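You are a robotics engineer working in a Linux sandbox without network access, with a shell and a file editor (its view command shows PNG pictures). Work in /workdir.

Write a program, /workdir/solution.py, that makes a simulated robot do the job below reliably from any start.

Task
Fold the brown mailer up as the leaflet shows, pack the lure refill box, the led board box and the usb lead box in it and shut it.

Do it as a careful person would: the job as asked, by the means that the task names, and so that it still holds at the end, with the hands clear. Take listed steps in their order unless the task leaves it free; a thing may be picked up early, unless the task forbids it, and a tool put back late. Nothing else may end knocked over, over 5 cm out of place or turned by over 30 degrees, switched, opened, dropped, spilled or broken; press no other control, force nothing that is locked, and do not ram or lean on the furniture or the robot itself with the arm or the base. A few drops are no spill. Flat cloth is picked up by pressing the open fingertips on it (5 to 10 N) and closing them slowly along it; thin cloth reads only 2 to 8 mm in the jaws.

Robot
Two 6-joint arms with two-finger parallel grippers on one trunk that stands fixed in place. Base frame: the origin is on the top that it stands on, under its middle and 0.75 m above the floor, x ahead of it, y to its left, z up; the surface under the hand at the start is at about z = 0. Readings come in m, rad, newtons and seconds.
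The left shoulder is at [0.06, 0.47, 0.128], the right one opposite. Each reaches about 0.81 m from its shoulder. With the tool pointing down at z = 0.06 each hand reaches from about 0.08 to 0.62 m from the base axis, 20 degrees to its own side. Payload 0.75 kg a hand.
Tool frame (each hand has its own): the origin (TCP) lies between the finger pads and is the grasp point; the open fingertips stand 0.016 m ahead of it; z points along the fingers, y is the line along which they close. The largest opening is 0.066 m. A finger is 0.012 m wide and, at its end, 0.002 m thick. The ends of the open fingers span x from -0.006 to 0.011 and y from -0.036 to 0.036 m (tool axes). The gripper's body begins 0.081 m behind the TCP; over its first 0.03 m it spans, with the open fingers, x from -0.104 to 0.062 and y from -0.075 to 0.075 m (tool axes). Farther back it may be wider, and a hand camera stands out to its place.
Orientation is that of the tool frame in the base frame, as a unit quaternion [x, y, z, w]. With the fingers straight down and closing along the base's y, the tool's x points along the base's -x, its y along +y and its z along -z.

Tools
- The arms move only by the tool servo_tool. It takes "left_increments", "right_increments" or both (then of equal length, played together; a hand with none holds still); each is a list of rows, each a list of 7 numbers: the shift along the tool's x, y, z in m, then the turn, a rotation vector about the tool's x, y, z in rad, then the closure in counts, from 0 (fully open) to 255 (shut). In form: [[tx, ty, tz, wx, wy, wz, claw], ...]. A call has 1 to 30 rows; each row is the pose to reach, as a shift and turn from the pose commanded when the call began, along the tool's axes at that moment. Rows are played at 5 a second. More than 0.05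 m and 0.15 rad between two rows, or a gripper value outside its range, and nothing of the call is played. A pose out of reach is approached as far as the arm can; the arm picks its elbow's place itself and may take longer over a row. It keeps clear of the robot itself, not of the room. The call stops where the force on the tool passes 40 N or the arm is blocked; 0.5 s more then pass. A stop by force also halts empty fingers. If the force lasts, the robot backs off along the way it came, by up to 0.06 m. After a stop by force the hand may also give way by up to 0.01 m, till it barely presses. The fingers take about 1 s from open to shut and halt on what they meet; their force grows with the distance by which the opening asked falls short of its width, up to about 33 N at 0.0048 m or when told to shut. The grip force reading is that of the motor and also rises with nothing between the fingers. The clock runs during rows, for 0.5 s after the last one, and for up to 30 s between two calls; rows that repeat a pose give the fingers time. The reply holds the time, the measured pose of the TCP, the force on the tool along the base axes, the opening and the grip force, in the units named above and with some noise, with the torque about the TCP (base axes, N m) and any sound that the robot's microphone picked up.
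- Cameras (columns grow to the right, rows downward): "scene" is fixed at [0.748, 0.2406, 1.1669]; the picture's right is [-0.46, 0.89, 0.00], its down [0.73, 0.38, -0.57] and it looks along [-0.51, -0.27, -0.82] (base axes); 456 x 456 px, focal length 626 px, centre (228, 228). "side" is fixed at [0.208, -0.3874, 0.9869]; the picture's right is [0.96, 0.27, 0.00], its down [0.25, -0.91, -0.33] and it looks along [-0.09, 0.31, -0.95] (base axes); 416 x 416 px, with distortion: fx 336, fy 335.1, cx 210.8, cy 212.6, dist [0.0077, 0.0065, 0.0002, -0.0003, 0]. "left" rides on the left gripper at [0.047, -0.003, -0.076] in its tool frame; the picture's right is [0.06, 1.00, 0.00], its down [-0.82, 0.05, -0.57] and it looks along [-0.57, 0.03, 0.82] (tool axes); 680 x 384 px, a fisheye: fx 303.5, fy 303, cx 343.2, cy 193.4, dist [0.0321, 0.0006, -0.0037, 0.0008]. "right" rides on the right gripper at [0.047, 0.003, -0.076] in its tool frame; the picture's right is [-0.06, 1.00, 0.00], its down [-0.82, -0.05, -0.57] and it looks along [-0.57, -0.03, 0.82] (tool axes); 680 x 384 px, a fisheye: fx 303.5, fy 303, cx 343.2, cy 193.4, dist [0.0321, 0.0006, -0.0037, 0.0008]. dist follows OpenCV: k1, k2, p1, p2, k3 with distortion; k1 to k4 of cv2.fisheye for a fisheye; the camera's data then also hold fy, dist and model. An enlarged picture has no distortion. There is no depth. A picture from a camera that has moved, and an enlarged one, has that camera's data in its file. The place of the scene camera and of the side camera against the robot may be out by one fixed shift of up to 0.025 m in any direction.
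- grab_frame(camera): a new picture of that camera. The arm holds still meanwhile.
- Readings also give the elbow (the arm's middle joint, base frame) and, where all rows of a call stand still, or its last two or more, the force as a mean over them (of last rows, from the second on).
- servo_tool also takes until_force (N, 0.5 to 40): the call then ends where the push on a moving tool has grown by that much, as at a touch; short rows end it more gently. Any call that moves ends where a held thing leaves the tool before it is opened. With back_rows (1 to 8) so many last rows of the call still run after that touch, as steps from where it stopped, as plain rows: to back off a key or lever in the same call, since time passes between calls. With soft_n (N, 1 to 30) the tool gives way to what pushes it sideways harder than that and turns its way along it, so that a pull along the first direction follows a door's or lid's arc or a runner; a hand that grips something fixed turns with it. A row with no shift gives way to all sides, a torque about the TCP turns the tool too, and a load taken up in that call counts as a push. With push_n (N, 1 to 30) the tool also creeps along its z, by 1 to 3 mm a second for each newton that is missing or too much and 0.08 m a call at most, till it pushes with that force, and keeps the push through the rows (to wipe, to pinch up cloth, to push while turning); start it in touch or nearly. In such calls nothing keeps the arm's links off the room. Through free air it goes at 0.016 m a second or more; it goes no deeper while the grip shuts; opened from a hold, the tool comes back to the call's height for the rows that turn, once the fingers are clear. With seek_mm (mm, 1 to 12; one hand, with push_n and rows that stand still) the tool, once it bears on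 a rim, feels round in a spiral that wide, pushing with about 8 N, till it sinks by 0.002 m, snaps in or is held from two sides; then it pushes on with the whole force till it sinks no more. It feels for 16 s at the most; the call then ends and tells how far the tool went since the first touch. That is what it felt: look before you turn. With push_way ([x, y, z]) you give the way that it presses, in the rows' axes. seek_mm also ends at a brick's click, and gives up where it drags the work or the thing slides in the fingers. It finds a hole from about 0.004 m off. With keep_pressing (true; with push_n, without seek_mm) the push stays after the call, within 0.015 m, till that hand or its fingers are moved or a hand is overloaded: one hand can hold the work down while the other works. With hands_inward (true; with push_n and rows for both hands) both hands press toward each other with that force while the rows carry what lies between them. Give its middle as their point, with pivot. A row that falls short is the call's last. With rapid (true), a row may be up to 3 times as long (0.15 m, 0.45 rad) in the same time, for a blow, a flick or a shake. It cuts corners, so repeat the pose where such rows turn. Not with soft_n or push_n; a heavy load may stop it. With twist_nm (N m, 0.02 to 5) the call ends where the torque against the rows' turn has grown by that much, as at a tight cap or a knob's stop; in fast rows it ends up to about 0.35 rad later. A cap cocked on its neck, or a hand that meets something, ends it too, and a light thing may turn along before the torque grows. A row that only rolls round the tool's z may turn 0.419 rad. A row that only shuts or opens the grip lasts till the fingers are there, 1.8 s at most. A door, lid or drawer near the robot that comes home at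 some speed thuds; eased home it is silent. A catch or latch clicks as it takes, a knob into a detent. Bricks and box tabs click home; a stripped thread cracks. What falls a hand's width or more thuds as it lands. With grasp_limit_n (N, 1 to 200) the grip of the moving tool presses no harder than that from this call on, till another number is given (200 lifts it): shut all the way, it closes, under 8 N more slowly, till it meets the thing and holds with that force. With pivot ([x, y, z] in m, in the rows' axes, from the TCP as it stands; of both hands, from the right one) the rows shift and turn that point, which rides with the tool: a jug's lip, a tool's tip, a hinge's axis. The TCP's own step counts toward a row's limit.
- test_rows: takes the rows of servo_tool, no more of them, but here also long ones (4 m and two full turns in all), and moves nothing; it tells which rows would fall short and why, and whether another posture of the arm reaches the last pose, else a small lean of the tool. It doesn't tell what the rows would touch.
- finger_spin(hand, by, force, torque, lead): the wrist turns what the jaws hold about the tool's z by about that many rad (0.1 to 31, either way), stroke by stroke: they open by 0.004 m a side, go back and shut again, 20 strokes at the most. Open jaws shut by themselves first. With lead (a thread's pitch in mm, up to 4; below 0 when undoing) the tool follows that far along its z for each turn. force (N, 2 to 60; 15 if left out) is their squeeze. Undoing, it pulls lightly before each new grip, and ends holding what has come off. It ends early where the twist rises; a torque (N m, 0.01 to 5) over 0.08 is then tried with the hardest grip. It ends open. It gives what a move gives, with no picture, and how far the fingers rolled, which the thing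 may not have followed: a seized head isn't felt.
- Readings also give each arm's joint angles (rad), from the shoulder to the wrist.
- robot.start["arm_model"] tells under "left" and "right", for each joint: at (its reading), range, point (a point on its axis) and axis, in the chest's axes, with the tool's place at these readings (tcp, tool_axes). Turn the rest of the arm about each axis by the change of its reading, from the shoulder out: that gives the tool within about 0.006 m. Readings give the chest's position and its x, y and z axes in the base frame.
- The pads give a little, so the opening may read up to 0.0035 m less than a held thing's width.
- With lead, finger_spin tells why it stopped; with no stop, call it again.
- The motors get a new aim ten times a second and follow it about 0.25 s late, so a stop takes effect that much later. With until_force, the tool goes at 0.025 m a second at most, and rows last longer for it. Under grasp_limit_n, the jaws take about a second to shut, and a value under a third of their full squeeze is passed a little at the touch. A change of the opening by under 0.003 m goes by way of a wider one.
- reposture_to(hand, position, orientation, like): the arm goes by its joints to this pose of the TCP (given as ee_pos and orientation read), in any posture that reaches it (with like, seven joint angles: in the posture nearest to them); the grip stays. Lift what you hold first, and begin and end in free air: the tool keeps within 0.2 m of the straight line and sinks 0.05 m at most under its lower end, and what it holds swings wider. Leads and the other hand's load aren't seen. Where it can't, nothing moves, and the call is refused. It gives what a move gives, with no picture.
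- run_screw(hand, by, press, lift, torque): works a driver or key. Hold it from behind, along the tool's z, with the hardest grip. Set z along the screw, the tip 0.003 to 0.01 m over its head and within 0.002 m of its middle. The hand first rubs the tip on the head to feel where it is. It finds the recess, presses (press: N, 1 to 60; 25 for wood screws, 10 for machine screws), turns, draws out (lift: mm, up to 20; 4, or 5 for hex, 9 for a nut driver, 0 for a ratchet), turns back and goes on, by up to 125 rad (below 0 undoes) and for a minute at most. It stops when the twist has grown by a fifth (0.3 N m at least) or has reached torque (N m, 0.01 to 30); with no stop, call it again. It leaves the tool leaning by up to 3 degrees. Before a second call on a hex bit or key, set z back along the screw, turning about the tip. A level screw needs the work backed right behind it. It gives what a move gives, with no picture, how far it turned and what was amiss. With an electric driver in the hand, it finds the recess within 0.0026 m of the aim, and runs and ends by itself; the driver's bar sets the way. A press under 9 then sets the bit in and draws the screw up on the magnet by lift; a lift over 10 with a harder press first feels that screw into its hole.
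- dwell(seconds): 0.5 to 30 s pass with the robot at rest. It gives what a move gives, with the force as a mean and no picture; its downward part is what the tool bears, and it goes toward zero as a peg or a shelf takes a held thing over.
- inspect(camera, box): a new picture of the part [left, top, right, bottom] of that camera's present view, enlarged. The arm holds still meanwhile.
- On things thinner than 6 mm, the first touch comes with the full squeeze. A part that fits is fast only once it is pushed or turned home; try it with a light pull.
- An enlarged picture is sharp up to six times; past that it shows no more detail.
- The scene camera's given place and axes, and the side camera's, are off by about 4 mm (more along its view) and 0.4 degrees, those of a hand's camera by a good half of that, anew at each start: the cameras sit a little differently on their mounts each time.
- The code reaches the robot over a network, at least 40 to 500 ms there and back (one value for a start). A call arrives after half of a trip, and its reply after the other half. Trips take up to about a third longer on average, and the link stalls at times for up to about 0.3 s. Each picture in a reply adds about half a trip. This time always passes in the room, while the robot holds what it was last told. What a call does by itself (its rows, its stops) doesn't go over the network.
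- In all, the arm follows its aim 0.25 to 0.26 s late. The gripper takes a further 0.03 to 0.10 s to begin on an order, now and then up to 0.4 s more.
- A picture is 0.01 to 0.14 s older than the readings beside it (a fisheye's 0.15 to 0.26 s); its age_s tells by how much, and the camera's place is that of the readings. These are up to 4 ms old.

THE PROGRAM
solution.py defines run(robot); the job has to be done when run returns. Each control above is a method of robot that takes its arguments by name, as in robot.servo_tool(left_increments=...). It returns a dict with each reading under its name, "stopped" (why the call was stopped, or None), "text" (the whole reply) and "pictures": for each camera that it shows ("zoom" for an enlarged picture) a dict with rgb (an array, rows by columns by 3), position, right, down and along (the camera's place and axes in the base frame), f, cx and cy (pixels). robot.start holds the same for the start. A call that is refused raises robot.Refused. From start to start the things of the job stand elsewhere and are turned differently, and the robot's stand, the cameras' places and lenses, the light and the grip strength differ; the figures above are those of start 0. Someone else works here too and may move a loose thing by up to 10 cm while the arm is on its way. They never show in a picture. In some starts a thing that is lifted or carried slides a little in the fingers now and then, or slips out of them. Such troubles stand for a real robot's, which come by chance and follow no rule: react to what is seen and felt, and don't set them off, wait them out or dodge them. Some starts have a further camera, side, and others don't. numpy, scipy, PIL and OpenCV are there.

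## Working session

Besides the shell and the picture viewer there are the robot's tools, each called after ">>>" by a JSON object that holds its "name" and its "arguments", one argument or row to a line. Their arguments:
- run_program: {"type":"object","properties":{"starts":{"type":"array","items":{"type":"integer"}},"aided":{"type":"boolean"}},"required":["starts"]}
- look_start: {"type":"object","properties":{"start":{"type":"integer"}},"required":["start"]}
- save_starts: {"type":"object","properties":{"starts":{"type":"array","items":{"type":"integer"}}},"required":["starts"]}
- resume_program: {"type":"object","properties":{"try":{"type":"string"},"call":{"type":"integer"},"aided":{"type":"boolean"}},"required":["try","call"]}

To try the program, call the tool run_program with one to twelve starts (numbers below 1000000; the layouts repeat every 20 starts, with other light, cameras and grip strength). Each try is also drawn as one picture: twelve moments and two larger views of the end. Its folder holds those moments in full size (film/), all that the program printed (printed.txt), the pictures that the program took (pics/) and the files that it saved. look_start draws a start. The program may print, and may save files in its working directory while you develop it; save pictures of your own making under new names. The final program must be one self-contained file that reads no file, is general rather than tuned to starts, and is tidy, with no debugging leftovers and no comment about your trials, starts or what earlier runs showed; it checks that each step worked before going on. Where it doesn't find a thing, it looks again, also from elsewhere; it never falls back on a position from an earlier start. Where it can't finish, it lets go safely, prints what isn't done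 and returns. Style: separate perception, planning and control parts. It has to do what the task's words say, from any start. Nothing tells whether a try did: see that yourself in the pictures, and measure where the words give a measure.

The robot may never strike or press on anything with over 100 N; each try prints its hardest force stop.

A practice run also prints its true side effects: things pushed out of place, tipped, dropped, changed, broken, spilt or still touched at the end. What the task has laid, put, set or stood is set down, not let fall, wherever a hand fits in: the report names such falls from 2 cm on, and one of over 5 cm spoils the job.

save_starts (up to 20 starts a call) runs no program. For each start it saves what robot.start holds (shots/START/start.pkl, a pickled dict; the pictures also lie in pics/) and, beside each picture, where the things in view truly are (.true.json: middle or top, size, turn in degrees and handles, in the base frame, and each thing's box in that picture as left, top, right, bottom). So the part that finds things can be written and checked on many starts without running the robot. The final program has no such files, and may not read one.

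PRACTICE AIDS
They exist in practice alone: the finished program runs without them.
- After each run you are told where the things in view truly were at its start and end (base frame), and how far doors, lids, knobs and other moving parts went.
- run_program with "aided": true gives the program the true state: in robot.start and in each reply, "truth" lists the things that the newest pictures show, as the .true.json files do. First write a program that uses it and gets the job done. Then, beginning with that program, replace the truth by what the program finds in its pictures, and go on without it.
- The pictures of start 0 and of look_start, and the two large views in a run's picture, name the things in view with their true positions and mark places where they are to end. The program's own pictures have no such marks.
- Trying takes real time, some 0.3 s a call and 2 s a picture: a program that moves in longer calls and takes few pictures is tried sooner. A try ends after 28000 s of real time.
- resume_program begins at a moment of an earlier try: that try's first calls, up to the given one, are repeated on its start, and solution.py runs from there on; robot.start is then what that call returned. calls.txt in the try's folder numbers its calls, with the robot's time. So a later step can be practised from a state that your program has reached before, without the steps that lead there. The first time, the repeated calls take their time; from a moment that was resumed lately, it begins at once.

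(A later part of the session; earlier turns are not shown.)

```bash
cd /workdir; ls; wc -l src/*.py; cat src/e_strokes.py
```

```text
__pycache__
ctl.py
dev.py
ed.py
exp.py
harness.py
id1.py
lg
lib.py
mkdev.py
mock.py
my
o
ortho.py
pics
runs
shots
sm
solution.py
src
start0
t1.py
t2.py
t3.py
t4.py
t5.py
t6.py
t7.py
t8.py
t9.py
   123 src/a_geometry.py
   100 src/b_mailer.py
   178 src/c_robot.py
   541 src/d_vision.py
   201 src/e_planning.py
   694 src/e_strokes.py
    89 src/e_tslides.py
   194 src/e_umoves.py
   201 src/f_control.py
   280 src/g_bench.py
   279 src/h_job.py
  2880 total


# ---- Strokes: what a hand does to the mailer, laid out in the mailer's own frame ----

TUCKED, SHOVE = 66, 14
SIDE_WALL = ("outer", "top", "inner", "front ear", "back ear")
YIELDING = vec(*(2 if name[0] == "wing" else name in ("lid", "tuck") for name in NAMES))


class Shape:
    """The mailer folded in some way, in its own frame. A hand may brush the lid aside by so many millimetres."""

    def __init__(self, folds, place=np.eye(4), brush=0):
        self.folds, self.place, self.brush = folds, place, brush
        self.frames = Mailer(place, folds).frames()

    def degrees(self, name):
        return float(np.degrees(self.folds[name]))

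    def but(self, changes):
        """The same with some creases at other angles, given in degrees."""
        return Shape({**self.folds, **{name: rad(angle) for name, angle in changes.items()}}, self.place, self.brush)

    def rocked(self, s, degrees):
        """The same tilted so that side s goes up, with its lowest point just off the table."""
        tilt = pose(turn(-s * rad(degrees) * Y))
        return Shape(self.folds, pose(p=(5 - apply(tilt, card_points(self.frames))[:, 2].min()) * Z) @ tilt, self.brush)

    def toward(self, changes, count):
        """The shapes on the way from this one to those changes."""
        return [self.but({name: (1 - share) * self.degrees(name) + share * angle for name, angle in changes.items()})
                for share in np.linspace(0, 1, count)]

    def at(self, name, reach, along, depth=0.0):
        """Points given from a panel's hinge: toward its end, along the hinge, and off its middle plane (inward)."""
        panel = PANELS[name]
        return apply(self.frames[name], panel.hinge + scaled(reach, panel.outward) + scaled(along, panel.axis) + scaled(depth, Z))

    def way(self, name, direction):
        return self.frames[name][:3, :3] @ direction

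    def cloud(self):
        """Points on the card and their panels; of what lies flat only a few, sunk out of the fingertips' way."""
        points = card_points(self.frames)
        raised = points[:, 2] > 6
        return (np.vstack([points[raised], points[~raised][::40] - 9 * Z]),
                np.append(CARD_PANELS[raised], CARD_PANELS[~raised][::40]))

    def behind(self, names, R, reach, along, opening=0.0, finger=0, gap=0.0):
        """Where a fingertip is when it just touches the first panel's outer face there, or its flank any of the panels."""
        normal, spot = self.way(names[0], Z), self.at(names[0], reach, along, -CARD / 2)
        rim = np.vstack([apply(self.frames[name], EDGES.point[EDGES.panel == NAMES.index(name)] - CARD / 2 * Z) for name in names])
        local = ((rim - spot[..., None, :]) @ R + finger_end(opening, finger)[..., None, :]).astype(np.float32)
        depth = tip_extent(R, normal)
        for normals, offsets in list(zip(PIECE_NORMALS, piece_offsets(opening)))[:len(FINGERS):2]:
            slope = (normal @ R @ normals.T).astype(np.float32).T[..., None] + 1e-9
            passes = (offsets.astype(np.float32)[:, None, None] - np.moveaxis(local @ normals.T.astype(np.float32), -1, 0)) / slope
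            enters, leaves = np.where(slope < 0, passes, -np.inf).max(0), np.where(slope > 0, passes, np.inf).min(0)
            depth = np.maximum(depth, np.where(enters < leaves, leaves, 0).max(-1))
        return spot - scaled(depth + gap, normal)


Phase = namedtuple("Phase", "leg shape opening force squeeze touching")


class Strokes:
    """Many ways to do one thing: the phases are common to all, the tool's poses differ."""

    MARGINS = vec(*[2] * len(FINGERS), *[8] * len(PALM))

    def __init__(self, touches, ways, costs, grip=(200, 200), wait=0, stride=9.0):
        """grip limits the jaws' force as they take hold, and afterward; wait is how many seconds the crease is held.

        stride is how far the tool goes in one row while it folds.
        """
        self.touches, self.ways, self.costs = np.array([name in touches for name in NAMES]), ways, costs
        self.grip, self.wait, self.stride = grip, wait, stride
        self.phases, self.poses, self.verdicts = [], [], {}

    def add(self, leg, shape, R, point, opening, finger=0, force=NO_FORCE, squeeze=0.0, touching=True):
        """A phase with the end of one finger's pad (finger -1 or 1, 0 for between both) at the point."""
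        self.poses.append(stack_poses(R, point - (R @ finger_end(opening, finger)[..., None])[..., 0]))
        self.phases.append(Phase(leg, shape, opening, force, squeeze, touching))

    def tools(self):
        return np.stack(self.poses, 1)

    def openings(self):
        return vec(*(phase.opening for phase in self.phases))

    def above_table(self):
        lows = np.min([hand_lows(tools, phase.opening) for tools, phase in zip(self.poses, self.phases)], 0)
        return (lows[:, :len(FINGERS)].min(1) > -2.5) & (lows[:, len(FINGERS):].min(1) > 8)

    def clears(self, index, cloud=None):
        """Whether the hand keeps off all card but what its fingers are to touch; while it holds, off the card in the cloud."""
        for i, (tool, phase) in list(enumerate(zip(self.tools[index], self.phases)))[::-1]:
            points, panels = cloud if cloud and i >= self.holding[0] else phase.shape.cloud
            gaps = hand_distances(tool, phase.opening, points) + phase.shape.brush * YIELDING[panels]
            if phase.touching:
                gaps[:len(FINGERS), self.touches[panels]] = np.inf
            if (gaps.min(1) < self.MARGINS).any():
                return False
        return True

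    def sound(self, index):
        if index not in self.verdicts:
            self.verdicts[index] = self.above_table[index] and self.clears(index)
        return self.verdicts[index]

    def swept(self, count=None):
        """The card in all shapes that it takes during the first so many phases."""
        clouds = [shape.cloud for shape in {id(phase.shape): phase.shape for phase in self.phases[:count]}.values()]
        points, panels = (np.concatenate(part) for part in zip(*clouds))
        kept = np.unique(np.round(points / 7) @ vec(1, 1e3, 1e6), return_index=True)[1]
        return points[kept], panels[kept]

    def holding(self):
        """The phase in which a holding hand stays while the other works."""
        return [max(i for i, phase in enumerate(self.phases) if phase.leg in ("grip", "down", "shift"))]

    def shape_after(self, leg):
        return [phase.shape for phase in self.phases if phase.leg == leg][-1]

    def keys(self, index, place, *legs):
        return [Key(place @ tool, phase.opening, place[:3, :3] @ phase.force, phase.squeeze)
                for tool, phase in zip(self.tools[index], self.phases) if phase.leg in legs]


def combinations(**options):
    """All combinations of the options, as a record array."""
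    return np.rec.fromarrays([grid.ravel() for grid in np.meshgrid(*options.values())], names=list(options))


def finger_end(opening, finger):
    return vec(TIP_X, 0, TIP) + scaled(finger * opening / 2, Y)


def leaning(outward, out, aside, flip):
    """Tools that close along `outward` and lean that way by `out` and along the crease by `aside` degrees."""
    out, aside = rad(out), rad(aside)
    up = scaled(np.cos(aside), scaled(np.cos(out), Z) + scaled(np.sin(out), outward)) + scaled(np.sin(aside), np.cross(outward, Z))
    closing = scaled(flip, scaled(np.cos(out), outward) - scaled(np.sin(out), Z))
    return np.stack([np.cross(up, closing), closing, -up], -1)


def pointing(azimuth, lean, roll):
    """Tools whose hand leans toward the azimuth; all in degrees."""
    return spin(2, rad(azimuth)) @ spin(1, rad(lean)) @ spin(2, rad(roll)) @ np.diag([-1.0, 1, -1])


def tip_extent(R, direction):
    """How far the shut fingers' end stands out from its middle in a direction."""
    return np.abs(direction @ R) @ vec(6, 2.3, 0)


def settled(degrees):
    """About where a crease comes to rest after being folded so far."""
    return max(0.62 * degrees - 8, 0)


def stand_on(strokes, shape, R, anvil, opening, height, press):
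    """The phases in which the inner fingertip comes straight down on the card from a height."""
    inner = -strokes.ways.flip
    strokes.add("hover", shape, R, anvil + height * Z, opening, inner)
    strokes.add("near", shape, R, anvil + 4 * Z, opening, inner)
    strokes.add("set", shape, R, anvil, opening, inner, press / 5)
    strokes.add("set", shape, R, anvil, opening, inner, press)


def feel_for_edge(strokes, shape, outward, R, anvil, opening, press):
    """The same for flat card: the outer fingertip slides over the table till it shoves the card's edge along."""
    ways = strokes.ways
    steep, edge = leaning(outward, 9, ways.aside, ways.flip), anvil + (opening + SHOVE) * outward - CARD * Z
    for leg, beyond, height, force in (("hover", 12, 16, 0), ("near", 12, 4, 0), ("set", 12, 0, 3), ("set", 0, 0, 3), ("set", -SHOVE, 0, 3)):
        strokes.add(leg, shape, steep, edge + beyond * outward + height * Z, opening, ways.flip, -force * Z)
    strokes.add("set", shape, R, anvil, opening, -ways.flip, press / 3)
    strokes.add("set", shape, R, anvil, opening, -ways.flip, press)


def on_card(panel, ways, reach):
    """Where a fingertip stands on the flat card, so far from a panel's hinge."""
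    return panel.hinge + scaled(ways.along, panel.axis) + reach * panel.outward + scaled(CARD / 2 + 6 * np.abs(np.sin(rad(ways.aside))), Z)


Pry = namedtuple("Pry", "tilt first_grip eased grip press drag")


def scissors(shape, name, places, lean, pry):
    """One fingertip stands on a panel's crease while the other grips its end; then the hand rolls over.

    A flat panel is taken gently. The hand then bears down and drags inward, so that the inner finger doesn't slide.
    A panel that already stands steeply slides up the finger as the jaws shut, till it is pinched.
    """
    panel, start, press = PANELS[name], shape.degrees(name), -pry.press * Z
    length, flat, steep = panel.length, start < 6, start > 32
    seat = 3.5 if flat else max(length * np.cos(rad(start)) - 59.5, -0.8)
    after = shape.but({name: settled(lean + (78 if steep else start))})

    def span(lead):
        return max(length * (np.cos(rad(lead)) - 0.15 * np.sin(rad(lead)) * (not flat)) - seat, 2)

    def add(leg, angle):
        lead = start + (90 - start) * steep * angle / lean
        turned, rolled = shape.but({name: lead + angle}), turn(panel.axis * rad(angle)) @ R
        point = anvil + (2.3 + seat * flat) * np.sin(rad(angle)) * Z
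        bearing = flat * np.interp(angle, (0, 2, 30, 52), (0, 1, 1, 0))
        force = (1 + 0.25 * bearing) * press - pry.drag * np.sqrt(bearing) * panel.outward
        strokes.add(leg, turned, rolled, point, span(lead), inner, force, 12 + 4 * flat)
        return turned, rolled, point, span(lead)

    ways = combinations(along=places, aside=(-32, -16, 0, 16, 32), flip=(-1, 1))
    strokes = Strokes([name, panel.parent], ways, np.abs(ways.aside) / 40, grip=(pry.first_grip, pry.grip), stride=9 if steep else 1.5 if flat else 3)
    R, inner = leaning(panel.outward, pry.tilt, ways.aside, ways.flip), -ways.flip
    anvil = on_card(panel, ways, seat - SHOVE * flat)
    if flat:
        feel_for_edge(strokes, shape, panel.outward, R, anvil, span(0), press)
        for angle in np.zeros(4):
            add("grip", angle)
        for angle in np.linspace(0, pry.eased, 4)[1:]:
            add("raise", angle)
        for angle in (pry.eased, pry.eased, pry.eased, 8, 16, 24):
            add("fold", angle)
    else:
        stand_on(strokes, shape, R, anvil, min(span(start) + 22, 65), 14 + length * np.sin(rad(start)), press)
        add("grip", 0)
        add("fold", lean / 3)
    add("fold", lean * 2 / 3)
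    turned, R, point, opening = add("fold", lean)
    strokes.add("open", turned, R, point, opening, inner, press / 3)
    strokes.add("open", turned, R, point, OPEN, inner, press / 3)
    strokes.add("leave", after, R, point + 3 * Z, OPEN, inner)
    strokes.add("leave", after, R, point + 10 * Z - (50 if steep else 25) * R[..., 2], OPEN, inner)
    return strokes


def pries(shape, tilt, press, grip, inside, lean=52):
    """Raise the flat front wall by an ear, which is gripped across: the inner fingertip drops into the slit behind it."""
    panel, press, slit, width = PANELS["front"], -press * Z, 3.8, 56.4
    ways = combinations(along=(-103, 103), aside=(-32, -16, 0, 16, 32), flip=(-1, 1))
    touches = ["front", "floor", *((part, s) for part in ("front ear", "outer") for s in SIDES)]
    strokes = Strokes(touches, ways, np.abs(ways.aside) / 40, grip=grip, stride=3)
    R, inner = leaning(-Y, tilt, ways.aside, ways.flip), -ways.flip
    stand_on(strokes, shape, R, on_card(panel, ways, slit - inside), OPEN, 16, press)
    for leg, angle in [("grip", 0)] * 4 + [("fold", angle) for angle in np.linspace(0, lean, 6)]:
        turned, rolled = shape.but({"front": angle}), turn(panel.axis * rad(angle)) @ R
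        point = on_card(panel, ways, slit * np.cos(rad(angle))) + (slit * np.sin(rad(angle)) - 1) * Z
        strokes.add(leg, turned, rolled, point, width, inner, press, 14)
    after = shape.but({"front": settled(lean)})
    strokes.add("open", turned, rolled, point, OPEN, inner, press / 3)
    strokes.add("leave", after, rolled, point + 3 * Z, OPEN, inner)
    strokes.add("leave", after, rolled, point + 10 * Z - 25 * rolled[..., 2], OPEN, inner)
    return strokes


def cracks(shape, name, places, angle):
    """Like a nutcracker: one fingertip stands well inside a raised wall, the other presses the wall down toward it."""
    panel, start, press, lean = PANELS[name], shape.degrees(name), -15 * Z, 32
    inside = min(58 - panel.length * np.cos(rad(start)), 44)
    ways = combinations(along=places, aside=(-32, -16, 0, 16, 32), flip=(-1, 1))
    strokes = Strokes([name, panel.parent], ways, np.abs(ways.aside) / 40, wait=10)
    after = shape.but({name: settled(angle) + 2})

    def span(wall, hand):
        wall, between = rad(wall), rad(wall - hand)
        at_tip = (inside * np.sin(wall) + CARD / 2) / np.sin(between)
        at_end = inside * np.cos(rad(hand)) + panel.length * (np.cos(between) - 0.14 * np.sin(between))
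        return min(max(at_tip, at_end), 65)

    def add(leg, shape, hand, opening, **more):
        strokes.add(leg, shape, leaning(panel.outward, -hand, ways.aside, ways.flip), anvil, opening, -ways.flip, **more)
< truncated lines 321-464 >
...ys.along, (TOP_X - INNER_X) / -2)

    def clamp(leg, lean, opening, shift=NO_FORCE, **more):
        strokes.add(leg, done, leaning(s * X, lean, ways.aside, ways.flip), middle + shift, opening, **more)

    for leg, lean, push in (("clamp", 0, 0), ("latch", 3, 0), ("latch", -10, 10), ("latch", -3, 4)):
        clamp(leg, lean, 10, force=-push * Z, squeeze=10)
    clamp("ease", 0, 15)
    clamp("open", 0, 30)
    clamp("open", 0, OPEN, 14 * s * X + 12 * Z)
    clamp("leave", 0, OPEN, 14 * s * X + 69 * Z)
    return strokes


def presses(shape, xs, ys, push=16.0, leans=(0, 16, 32, 46), turns=range(0, 360, 45), level=CARD, opening=0, leg="grip"):
    """Hold the mailer by pressing the fingertips on card that lies flat, or on top of a side wall."""
    ways = combinations(x=xs, y=ys, azimuth=range(0, 360, 30), lean=leans, roll=(0, 180) if opening else turns)
    ways = ways[(ways.lean > 0) | (ways.azimuth == 0) | bool(opening)]
    strokes = Strokes([(part, s) for part in SIDE_WALL for s in SIDES] * (level > CARD), ways, ways.lean / 80)
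    R = pointing(ways.azimuth, ways.lean, ways.roll)
    tip = np.column_stack([ways.x, ways.y, level + tip_extent(R, Z)])
    strokes.add("hover", shape, R, tip + 12 * Z - 25 * R[..., 2], opening)
    strokes.add("near", shape, R, tip + 5 * Z, opening)
    strokes.add("set", shape, R, tip, opening, force=-push / 5 * Z)
    strokes.add(leg, shape, R, tip, opening, force=-push * Z)
    strokes.add("leave", shape, R, tip + 5 * Z, opening)
    strokes.add("leave", shape, R, tip + 12 * Z - 25 * R[..., 2], opening)
    return strokes


def backstops(shape):
    """Keep the mailer from sliding back by standing the open fingertips against its back wall; one of them, if the hand is swung aside."""
    ways = combinations(x=(-24, 0, 24), lean=(44, 50, 56), swing=(-40, -20, 0, 20, 40), flip=(-1, 1))
    strokes = Strokes(["back"], ways, np.abs(ways.x) / 100 + np.abs(ways.swing) / 80 + 0.3 * (ways.swing != 0))
    R = spin(2, rad(ways.swing)) @ leaning(X, 0, -ways.lean, ways.flip)
    tips = shape.at("back", 45, ways.x, -CARD / 2) + scaled(tip_extent(R, Y), Y)
    for leg, gap, back in (("hover", 10, 30), ("near", 6, 0), ("grip", -1.5, 0), ("leave", 10, 30)):
        strokes.add(leg, shape, R, tips + gap * Y - back * R[..., 2], OPEN, -np.sign(ways.swing) * ways.flip)
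    return strokes


def clasps(shape, name, angle, reaches, y, asides, wait, gives=0):
    """Fold a flap onto its panel: one finger pushes it round, the other goes behind the panel, and the jaws close on both.

    y tells where the fingertips are in the flat blank. The hand leans from the side toward the blank's end by one of the asides.
    reaches are the fingertip's first and last distance from the crease; the panel gives way by some millimetres at first.
    """
    s, parent = name[1], PANELS[name].parent
    start, rest = shape.degrees(name), settled(angle)
    ways = combinations(aside=asides, swing=(0, 14, 28), flip=(-1, 1))
    strokes = Strokes([name, parent], ways, np.abs(ways.aside - asides[1]) / 80 + 0.6 * (ways.aside > 80) + ways.swing / 60, wait=wait)
    square = leaning(s * X, 90, -s * np.sign(y) * ways.aside, ways.flip)

    def add(leg, folded, gap=0.0, back=0.0):
        now, off = shape.but({name: folded}), np.interp(folded, (30, 120, 160), (22, 6, -2)) + ways.swing * ramp(folded, 90, 0)
        R = shape.way(parent, square @ spin(0, ways.flip * rad(off)))
        reach = np.interp(folded, (30, 120), reaches)
        tip = now.behind([name], R, reach, -s * y, gap=gap) if folded < 125 else now.at(name, reach, -s * y, -CARD / 2)
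        tip = tip + (leg == "fold") * gives * ramp(folded, 110, 30) * shape.way(parent, Z)
        height = reach * np.sin(rad(folded)) + CARD
        opening = min(ramp(folded, 25, 60) * (height + 24 * ramp(folded, 140, 100) + gap), OPEN)
        strokes.add(leg, now, R, tip - back * R[..., 2], opening, -ways.flip, squeeze=1.5 * (folded > 125), touching=not gap)

    add("hover", start, 9, 40)
    add("near", start, 9)
    for folded in (15, 30, 45, 60, 80, 100, 120, 140):
        if folded > start + 5:
            add("fold", folded)
    add("fold", angle)
    for folded in (140, 120):
        add("back", folded)
    add("back", rest, 8)
    add("leave", rest, 10, 40)
    return strokes


def lid_angle(shape):
    """How far the lid has come down from upright, in degrees."""
    return shape.degrees("back") + shape.degrees("lid") - 90


def closes(shape, extra):
    """Bring the lid down with one fingertip, while the other bends the tuck flap and leads it in behind the front wall.

    The first fingertip then presses the lid home.
    """
    ways = combinations(along=(-30, 0, 30), aside=(-30, -15, 0, 15, 30), flip=(-1, 1))
    strokes = Strokes(["tuck", "lid", "front"], ways, np.abs(ways.aside) / 50 + np.abs(ways.along) / 100, wait=20, stride=7)
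    first, bent, span = lid_angle(shape), shape.degrees("tuck"), 44

    def add(leg, lid, tuck, lean, name, reach, opening, pushes=(0, 0), gap=0.0):
        now, R = shape.but({"lid": lid + 90 - shape.degrees("back"), "tuck": tuck}), leaning(-Y, lean, ways.aside, ways.flip)
        tip = now.at(name, reach, ways.along, -CARD / 2) + scaled(6 * np.abs(np.sin(rad(ways.aside))) + gap, Z)
        force = pushes[0] * now.way("lid", Z) + pushes[1] * now.way("tuck", Z)
        strokes.add(leg, now, R, tip, opening, ways.flip if name == "tuck" else -ways.flip, force)

    def lead(leg, lid, tuck, reach=33, **more):
        both_touch = lid - np.degrees(np.arccos((reach * np.sin(rad(tuck)) + CARD / 2) / span))
        add(leg, lid, tuck, max(both_touch, -12), "tuck", reach, span, **more)

    def press(leg, lid, lean, **more):
        add(leg, lid, 92, lean, "lid", 64, 60, **more)

    if first < TUCKED:
        lead("hover", first, bent, gap=45)
        lead("near", first, bent, gap=9)
        for lid, tuck, pushes in ((first + 8, 65, (0, 2)), (25, 88, (1, 3)), (36, 92, (2, 3)), (46, 104, (2, 4))):
            lead("fold", min(max(lid, first + 4), 52), max(tuck, bent + 15), pushes=pushes)
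        for lid, tuck, reach in ((55, 117, 33), (64, 118, 32), (71, 114, 29)):
            lead("fold", lid, tuck + extra, reach, pushes=(4, 6))
        press("fold", 73, 2, pushes=(3, 0))
    else:
        press("hover", first, -8, gap=35)
        press("near", first, -8, gap=6)
    for lid, lean, push in ((83, -6, 5), (91, -8, 10 + extra / 2)):
        if lid > first:
            press("fold", lid, lean, pushes=(push, 0))
    press("open", 90, -8, gap=4)
    press("leave", 90, -8, gap=50)
    return strokes


GRASPS = combinations(aside=range(14, 39, 3), flip=(-1, 1))


def picks(parcel, grasps):
    """Lift a small box by its long sides; laid out in that box's frame."""
    strokes = Strokes([], grasps, np.abs(grasps.aside - 20) / 20 + (grasps.flip < 0), grip=(15, 15))
    R, tips = leaning(X, 0, grasps.aside, grasps.flip), 5 * Z
    for leg, back, ahead in (("hover", 85, 32), ("near", 28, 0), ("set", 0, 0)):
        strokes.add(leg, None, R, tips + R @ vec(ahead, 0, -back), OPEN)
    for leg, back in (("grip", 0), ("leave", 85)):
        strokes.add(leg, None, R, tips - back * R[..., 2], parcel.size[0], squeeze=OPEN)
    return strokes


def stows(shape, parcel, level, grasps):
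    """Set a small box down in the middle of the mailer, which is filled up to a level. The lid may give way a little."""
    strokes = Strokes([], grasps, np.zeros(len(grasps)))
    R, tips = leaning(X, 0, grasps.aside, grasps.flip), vec(0, 4, level + 5)
    shape, above = shape.but({"lid": 83 - shape.degrees("back")}), WALL + 28 - level
    for leg, height in (("hover", above), ("near", 10), ("set", -1.5)):
        strokes.add(leg, shape, R, tips + height * Z, parcel.size[0], squeeze=OPEN)
    for leg, height in (("open", 0), ("leave", above)):
        strokes.add(leg, shape, R, tips + height * Z, OPEN)
    return strokes


# ---- Which arm plays which stroke, and where the mailer has to stand for it ----

class Choice(namedtuple("Choice", "cost side strokes index joints")):
    def keys(self, place, *legs):
        return self.strokes.keys(self.index, place, *legs)


Plan = namedtuple("Plan", "cost work hold")


def comfort(q):
    """The cost of playing each row of postures; infinite where the arm cannot."""
    room = joint_room(q).min(-1)
    smooth = np.abs(np.diff(q, axis=-2)).max((-1, -2), initial=0) < 1.3
    cramped = ramp(q[..., 2].max(-1), 2.2, 2.6)
    return np.where((room > 0) & smooth, 2 * ramp(room, 0.45, 0) ** 2 + ramp(q[..., 4].min(-1), 0.8, 0.2) + 1.5 * cramped, np.inf)


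class Step:
    """The strokes that would do one step, and the holds of which the other hand has to take one."""

    def __init__(self, strokes, holds=None, sides=tuple(SHOULDERS)):
        self.strokes, self.holds, self.sides = strokes, holds, sides
        self.held = len(list(itertools.takewhile(lambda phase: phase.leg != "finish", strokes.phases)))
        self.swept = strokes.swept()
        first = strokes.phases[0].shape.frames
        moves = [any(np.abs(phase.shape.frames[name] - first[name]).max() > 0.01 for phase in strokes.phases) for name in NAMES]
        self.moving = self.swept[0][np.array(moves if any(moves) else strokes.touches)[self.swept[1]] & (self.swept[0][:, 2] > 0)]
        if holds and any(phase.leg == "rock" for phase in holds.phases):
            points = holds.shape_after("rock").cloud[0]
            self.moving = np.vstack([self.moving, points[points[:, 2] > 0]])
        while_held = strokes.swept(self.held)
        self.hold_clears = functools.cache(lambda index: holds.above_table[index] and holds.clears(index, while_held))

    def pairings(self):
        """The holding hand's phases, each with those of the working hand that go with it."""
        legs = [phase.leg for phase in self.strokes.phases[:self.held]]
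        meanwhile = {"rock": ("hover", "near"), "down": ("near",)}
        last = self.holds.holding[0]
        return [(last, np.array(legs) != "")] + [(i, np.isin(legs, meanwhile[phase.leg]))
                                                 for i, phase in enumerate(self.holds.phases[:last]) if phase.leg in meanwhile]

    def varied(self, rng, amount):
        """The same with the costs shuffled a little, so that what has failed isn't simply repeated."""
        for strokes in filter(None, (self.strokes, self.holds)):
            strokes.costs = strokes.costs + amount * (rng.random(len(strokes.ways)) - 0.3)
        return self

    @staticmethod
    def playable(strokes, chain, place):
        indices = np.flatnonzero(strokes.above_table)
        q = chain.joints(place @ strokes.tools[indices])
        costs = comfort(q) + strokes.costs[indices]
        for i in np.argsort(costs)[:np.isfinite(costs).sum()]:
            yield Choice(costs[i], chain.side, strokes, indices[i], q[i])

    def room_left(self, room, places):
        """How far the moving card stays from the fixed things, and the fingertips from the table's rim."""
        tips = self.strokes.tools[0] @ vec(0, 0, TIP, 1)
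        spots = np.vstack([PANELS["floor"].outline, tips[tips[:, 2] < 12, :2]])
        return np.minimum(room.card_gap(places, self.moving), room.support(places, spots) + 20)

    def choose(self, chains, room, place, margin=0):
        """The best stroke and arm for it with the mailer at this place, and a hold that keeps out of its way."""
        def free(choice):
            return room.arm_gap(chains[choice.side], choice.joints, choice.strokes.openings, coarse=True).min() > 10 + margin

        if self.room_left(room, place[None])[0] < -3:
            return None
        options = heapq.merge(*(self.playable(self.strokes, chains[side], place) for side in self.sides), key=lambda c: c.cost)
        grips, best = {}, None
        for work in itertools.islice((c for c in options if self.strokes.sound(c.index) and free(c)), 10):
            if self.holds is None:
                return Plan(work.cost, work, None)
            if best and work.cost > best.work.cost + 0.3:
                break
            other = OTHER[work.side]
            if other not in grips:
                grips[other] = (c for c in self.playable(self.holds, chains[other], place) if self.hold_clears(c.index) and free(c))
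            grips[other], holds = itertools.tee(grips[other])
            body = Body(chains[work.side], work.joints[:self.held], self.strokes.openings[:self.held])
            for hold in itertools.islice(holds, 120):
                if best and work.cost + hold.cost > best.cost:
                    break
                if all(body.gaps(Body(chains[other], hold.joints[[i]], self.holds.openings[i]))[meanwhile].min() > 26 + margin
                       for i, meanwhile in self.pairings):
                    best = Plan(work.cost + hold.cost, work, hold)
        return best

    def promise(self, chains, places):
        """For many places at once, about what the step would cost there if only the arms' reach counted."""
        def least(strokes, good, phases):
            if strokes is None:
                return dict.fromkeys(chains, 0)
            order = np.random.default_rng(0).permutation(np.flatnonzero(strokes.above_table))
            picked = list(itertools.islice(filter(good, order), 30))
            tools = strokes.tools[picked][:, phases]
            return {side: np.concatenate([
                (comfort(chain.joints(part[:, None, None] @ tools)[..., None, :]).max(-1) + strokes.costs[picked]).min(-1, initial=np.inf)
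                for part in np.array_split(places, len(places) // 200 + 1)]) for side, chain in chains.items()}

        last = max(i for i, phase in enumerate(self.strokes.phases) if phase.leg in ("fold", "finish", "set"))
        works, holds = least(self.strokes, self.strokes.sound, [1, (1 + last) // 2, last]), least(self.holds, self.hold_clears, [2])
        return np.min([works[side] + holds[OTHER[side]] for side in self.sides], 0)


class Shoving(Step):
    """A step that pushes the flat blank some way toward its lid, where it must not run into board or leaflet."""

    def room_left(self, room, places):
        ahead = EDGES.point[(EDGES.outward[:, 1] > 0.3) & ~EDGES.crease][::3] + (SHOVE + 12) * Y
        gaps = room.things_gap(ahead @ np.swapaxes(places[:, :3, :3], 1, 2) + places[:, None, :3, 3])
        return np.minimum(super().room_left(room, places), gaps.min(1) + 6)


class Stowing(Step):
    """A step for the arm that has to fetch a box first, for which it needs room beside the mailer."""

    def __init__(self, strokes, side, source):
        super().__init__(strokes, sides=[side])
        self.source = source

    def room_left(self, room, places):
        spots = (np.linalg.inv(places) @ self.source)[:, :2, 3]
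        needed = np.where(self.swept[0][::5, 2] > WALL + 10, 150, 75)
        return (cdist(spots, self.swept[0][::5, :2]) - needed).min(1)
```

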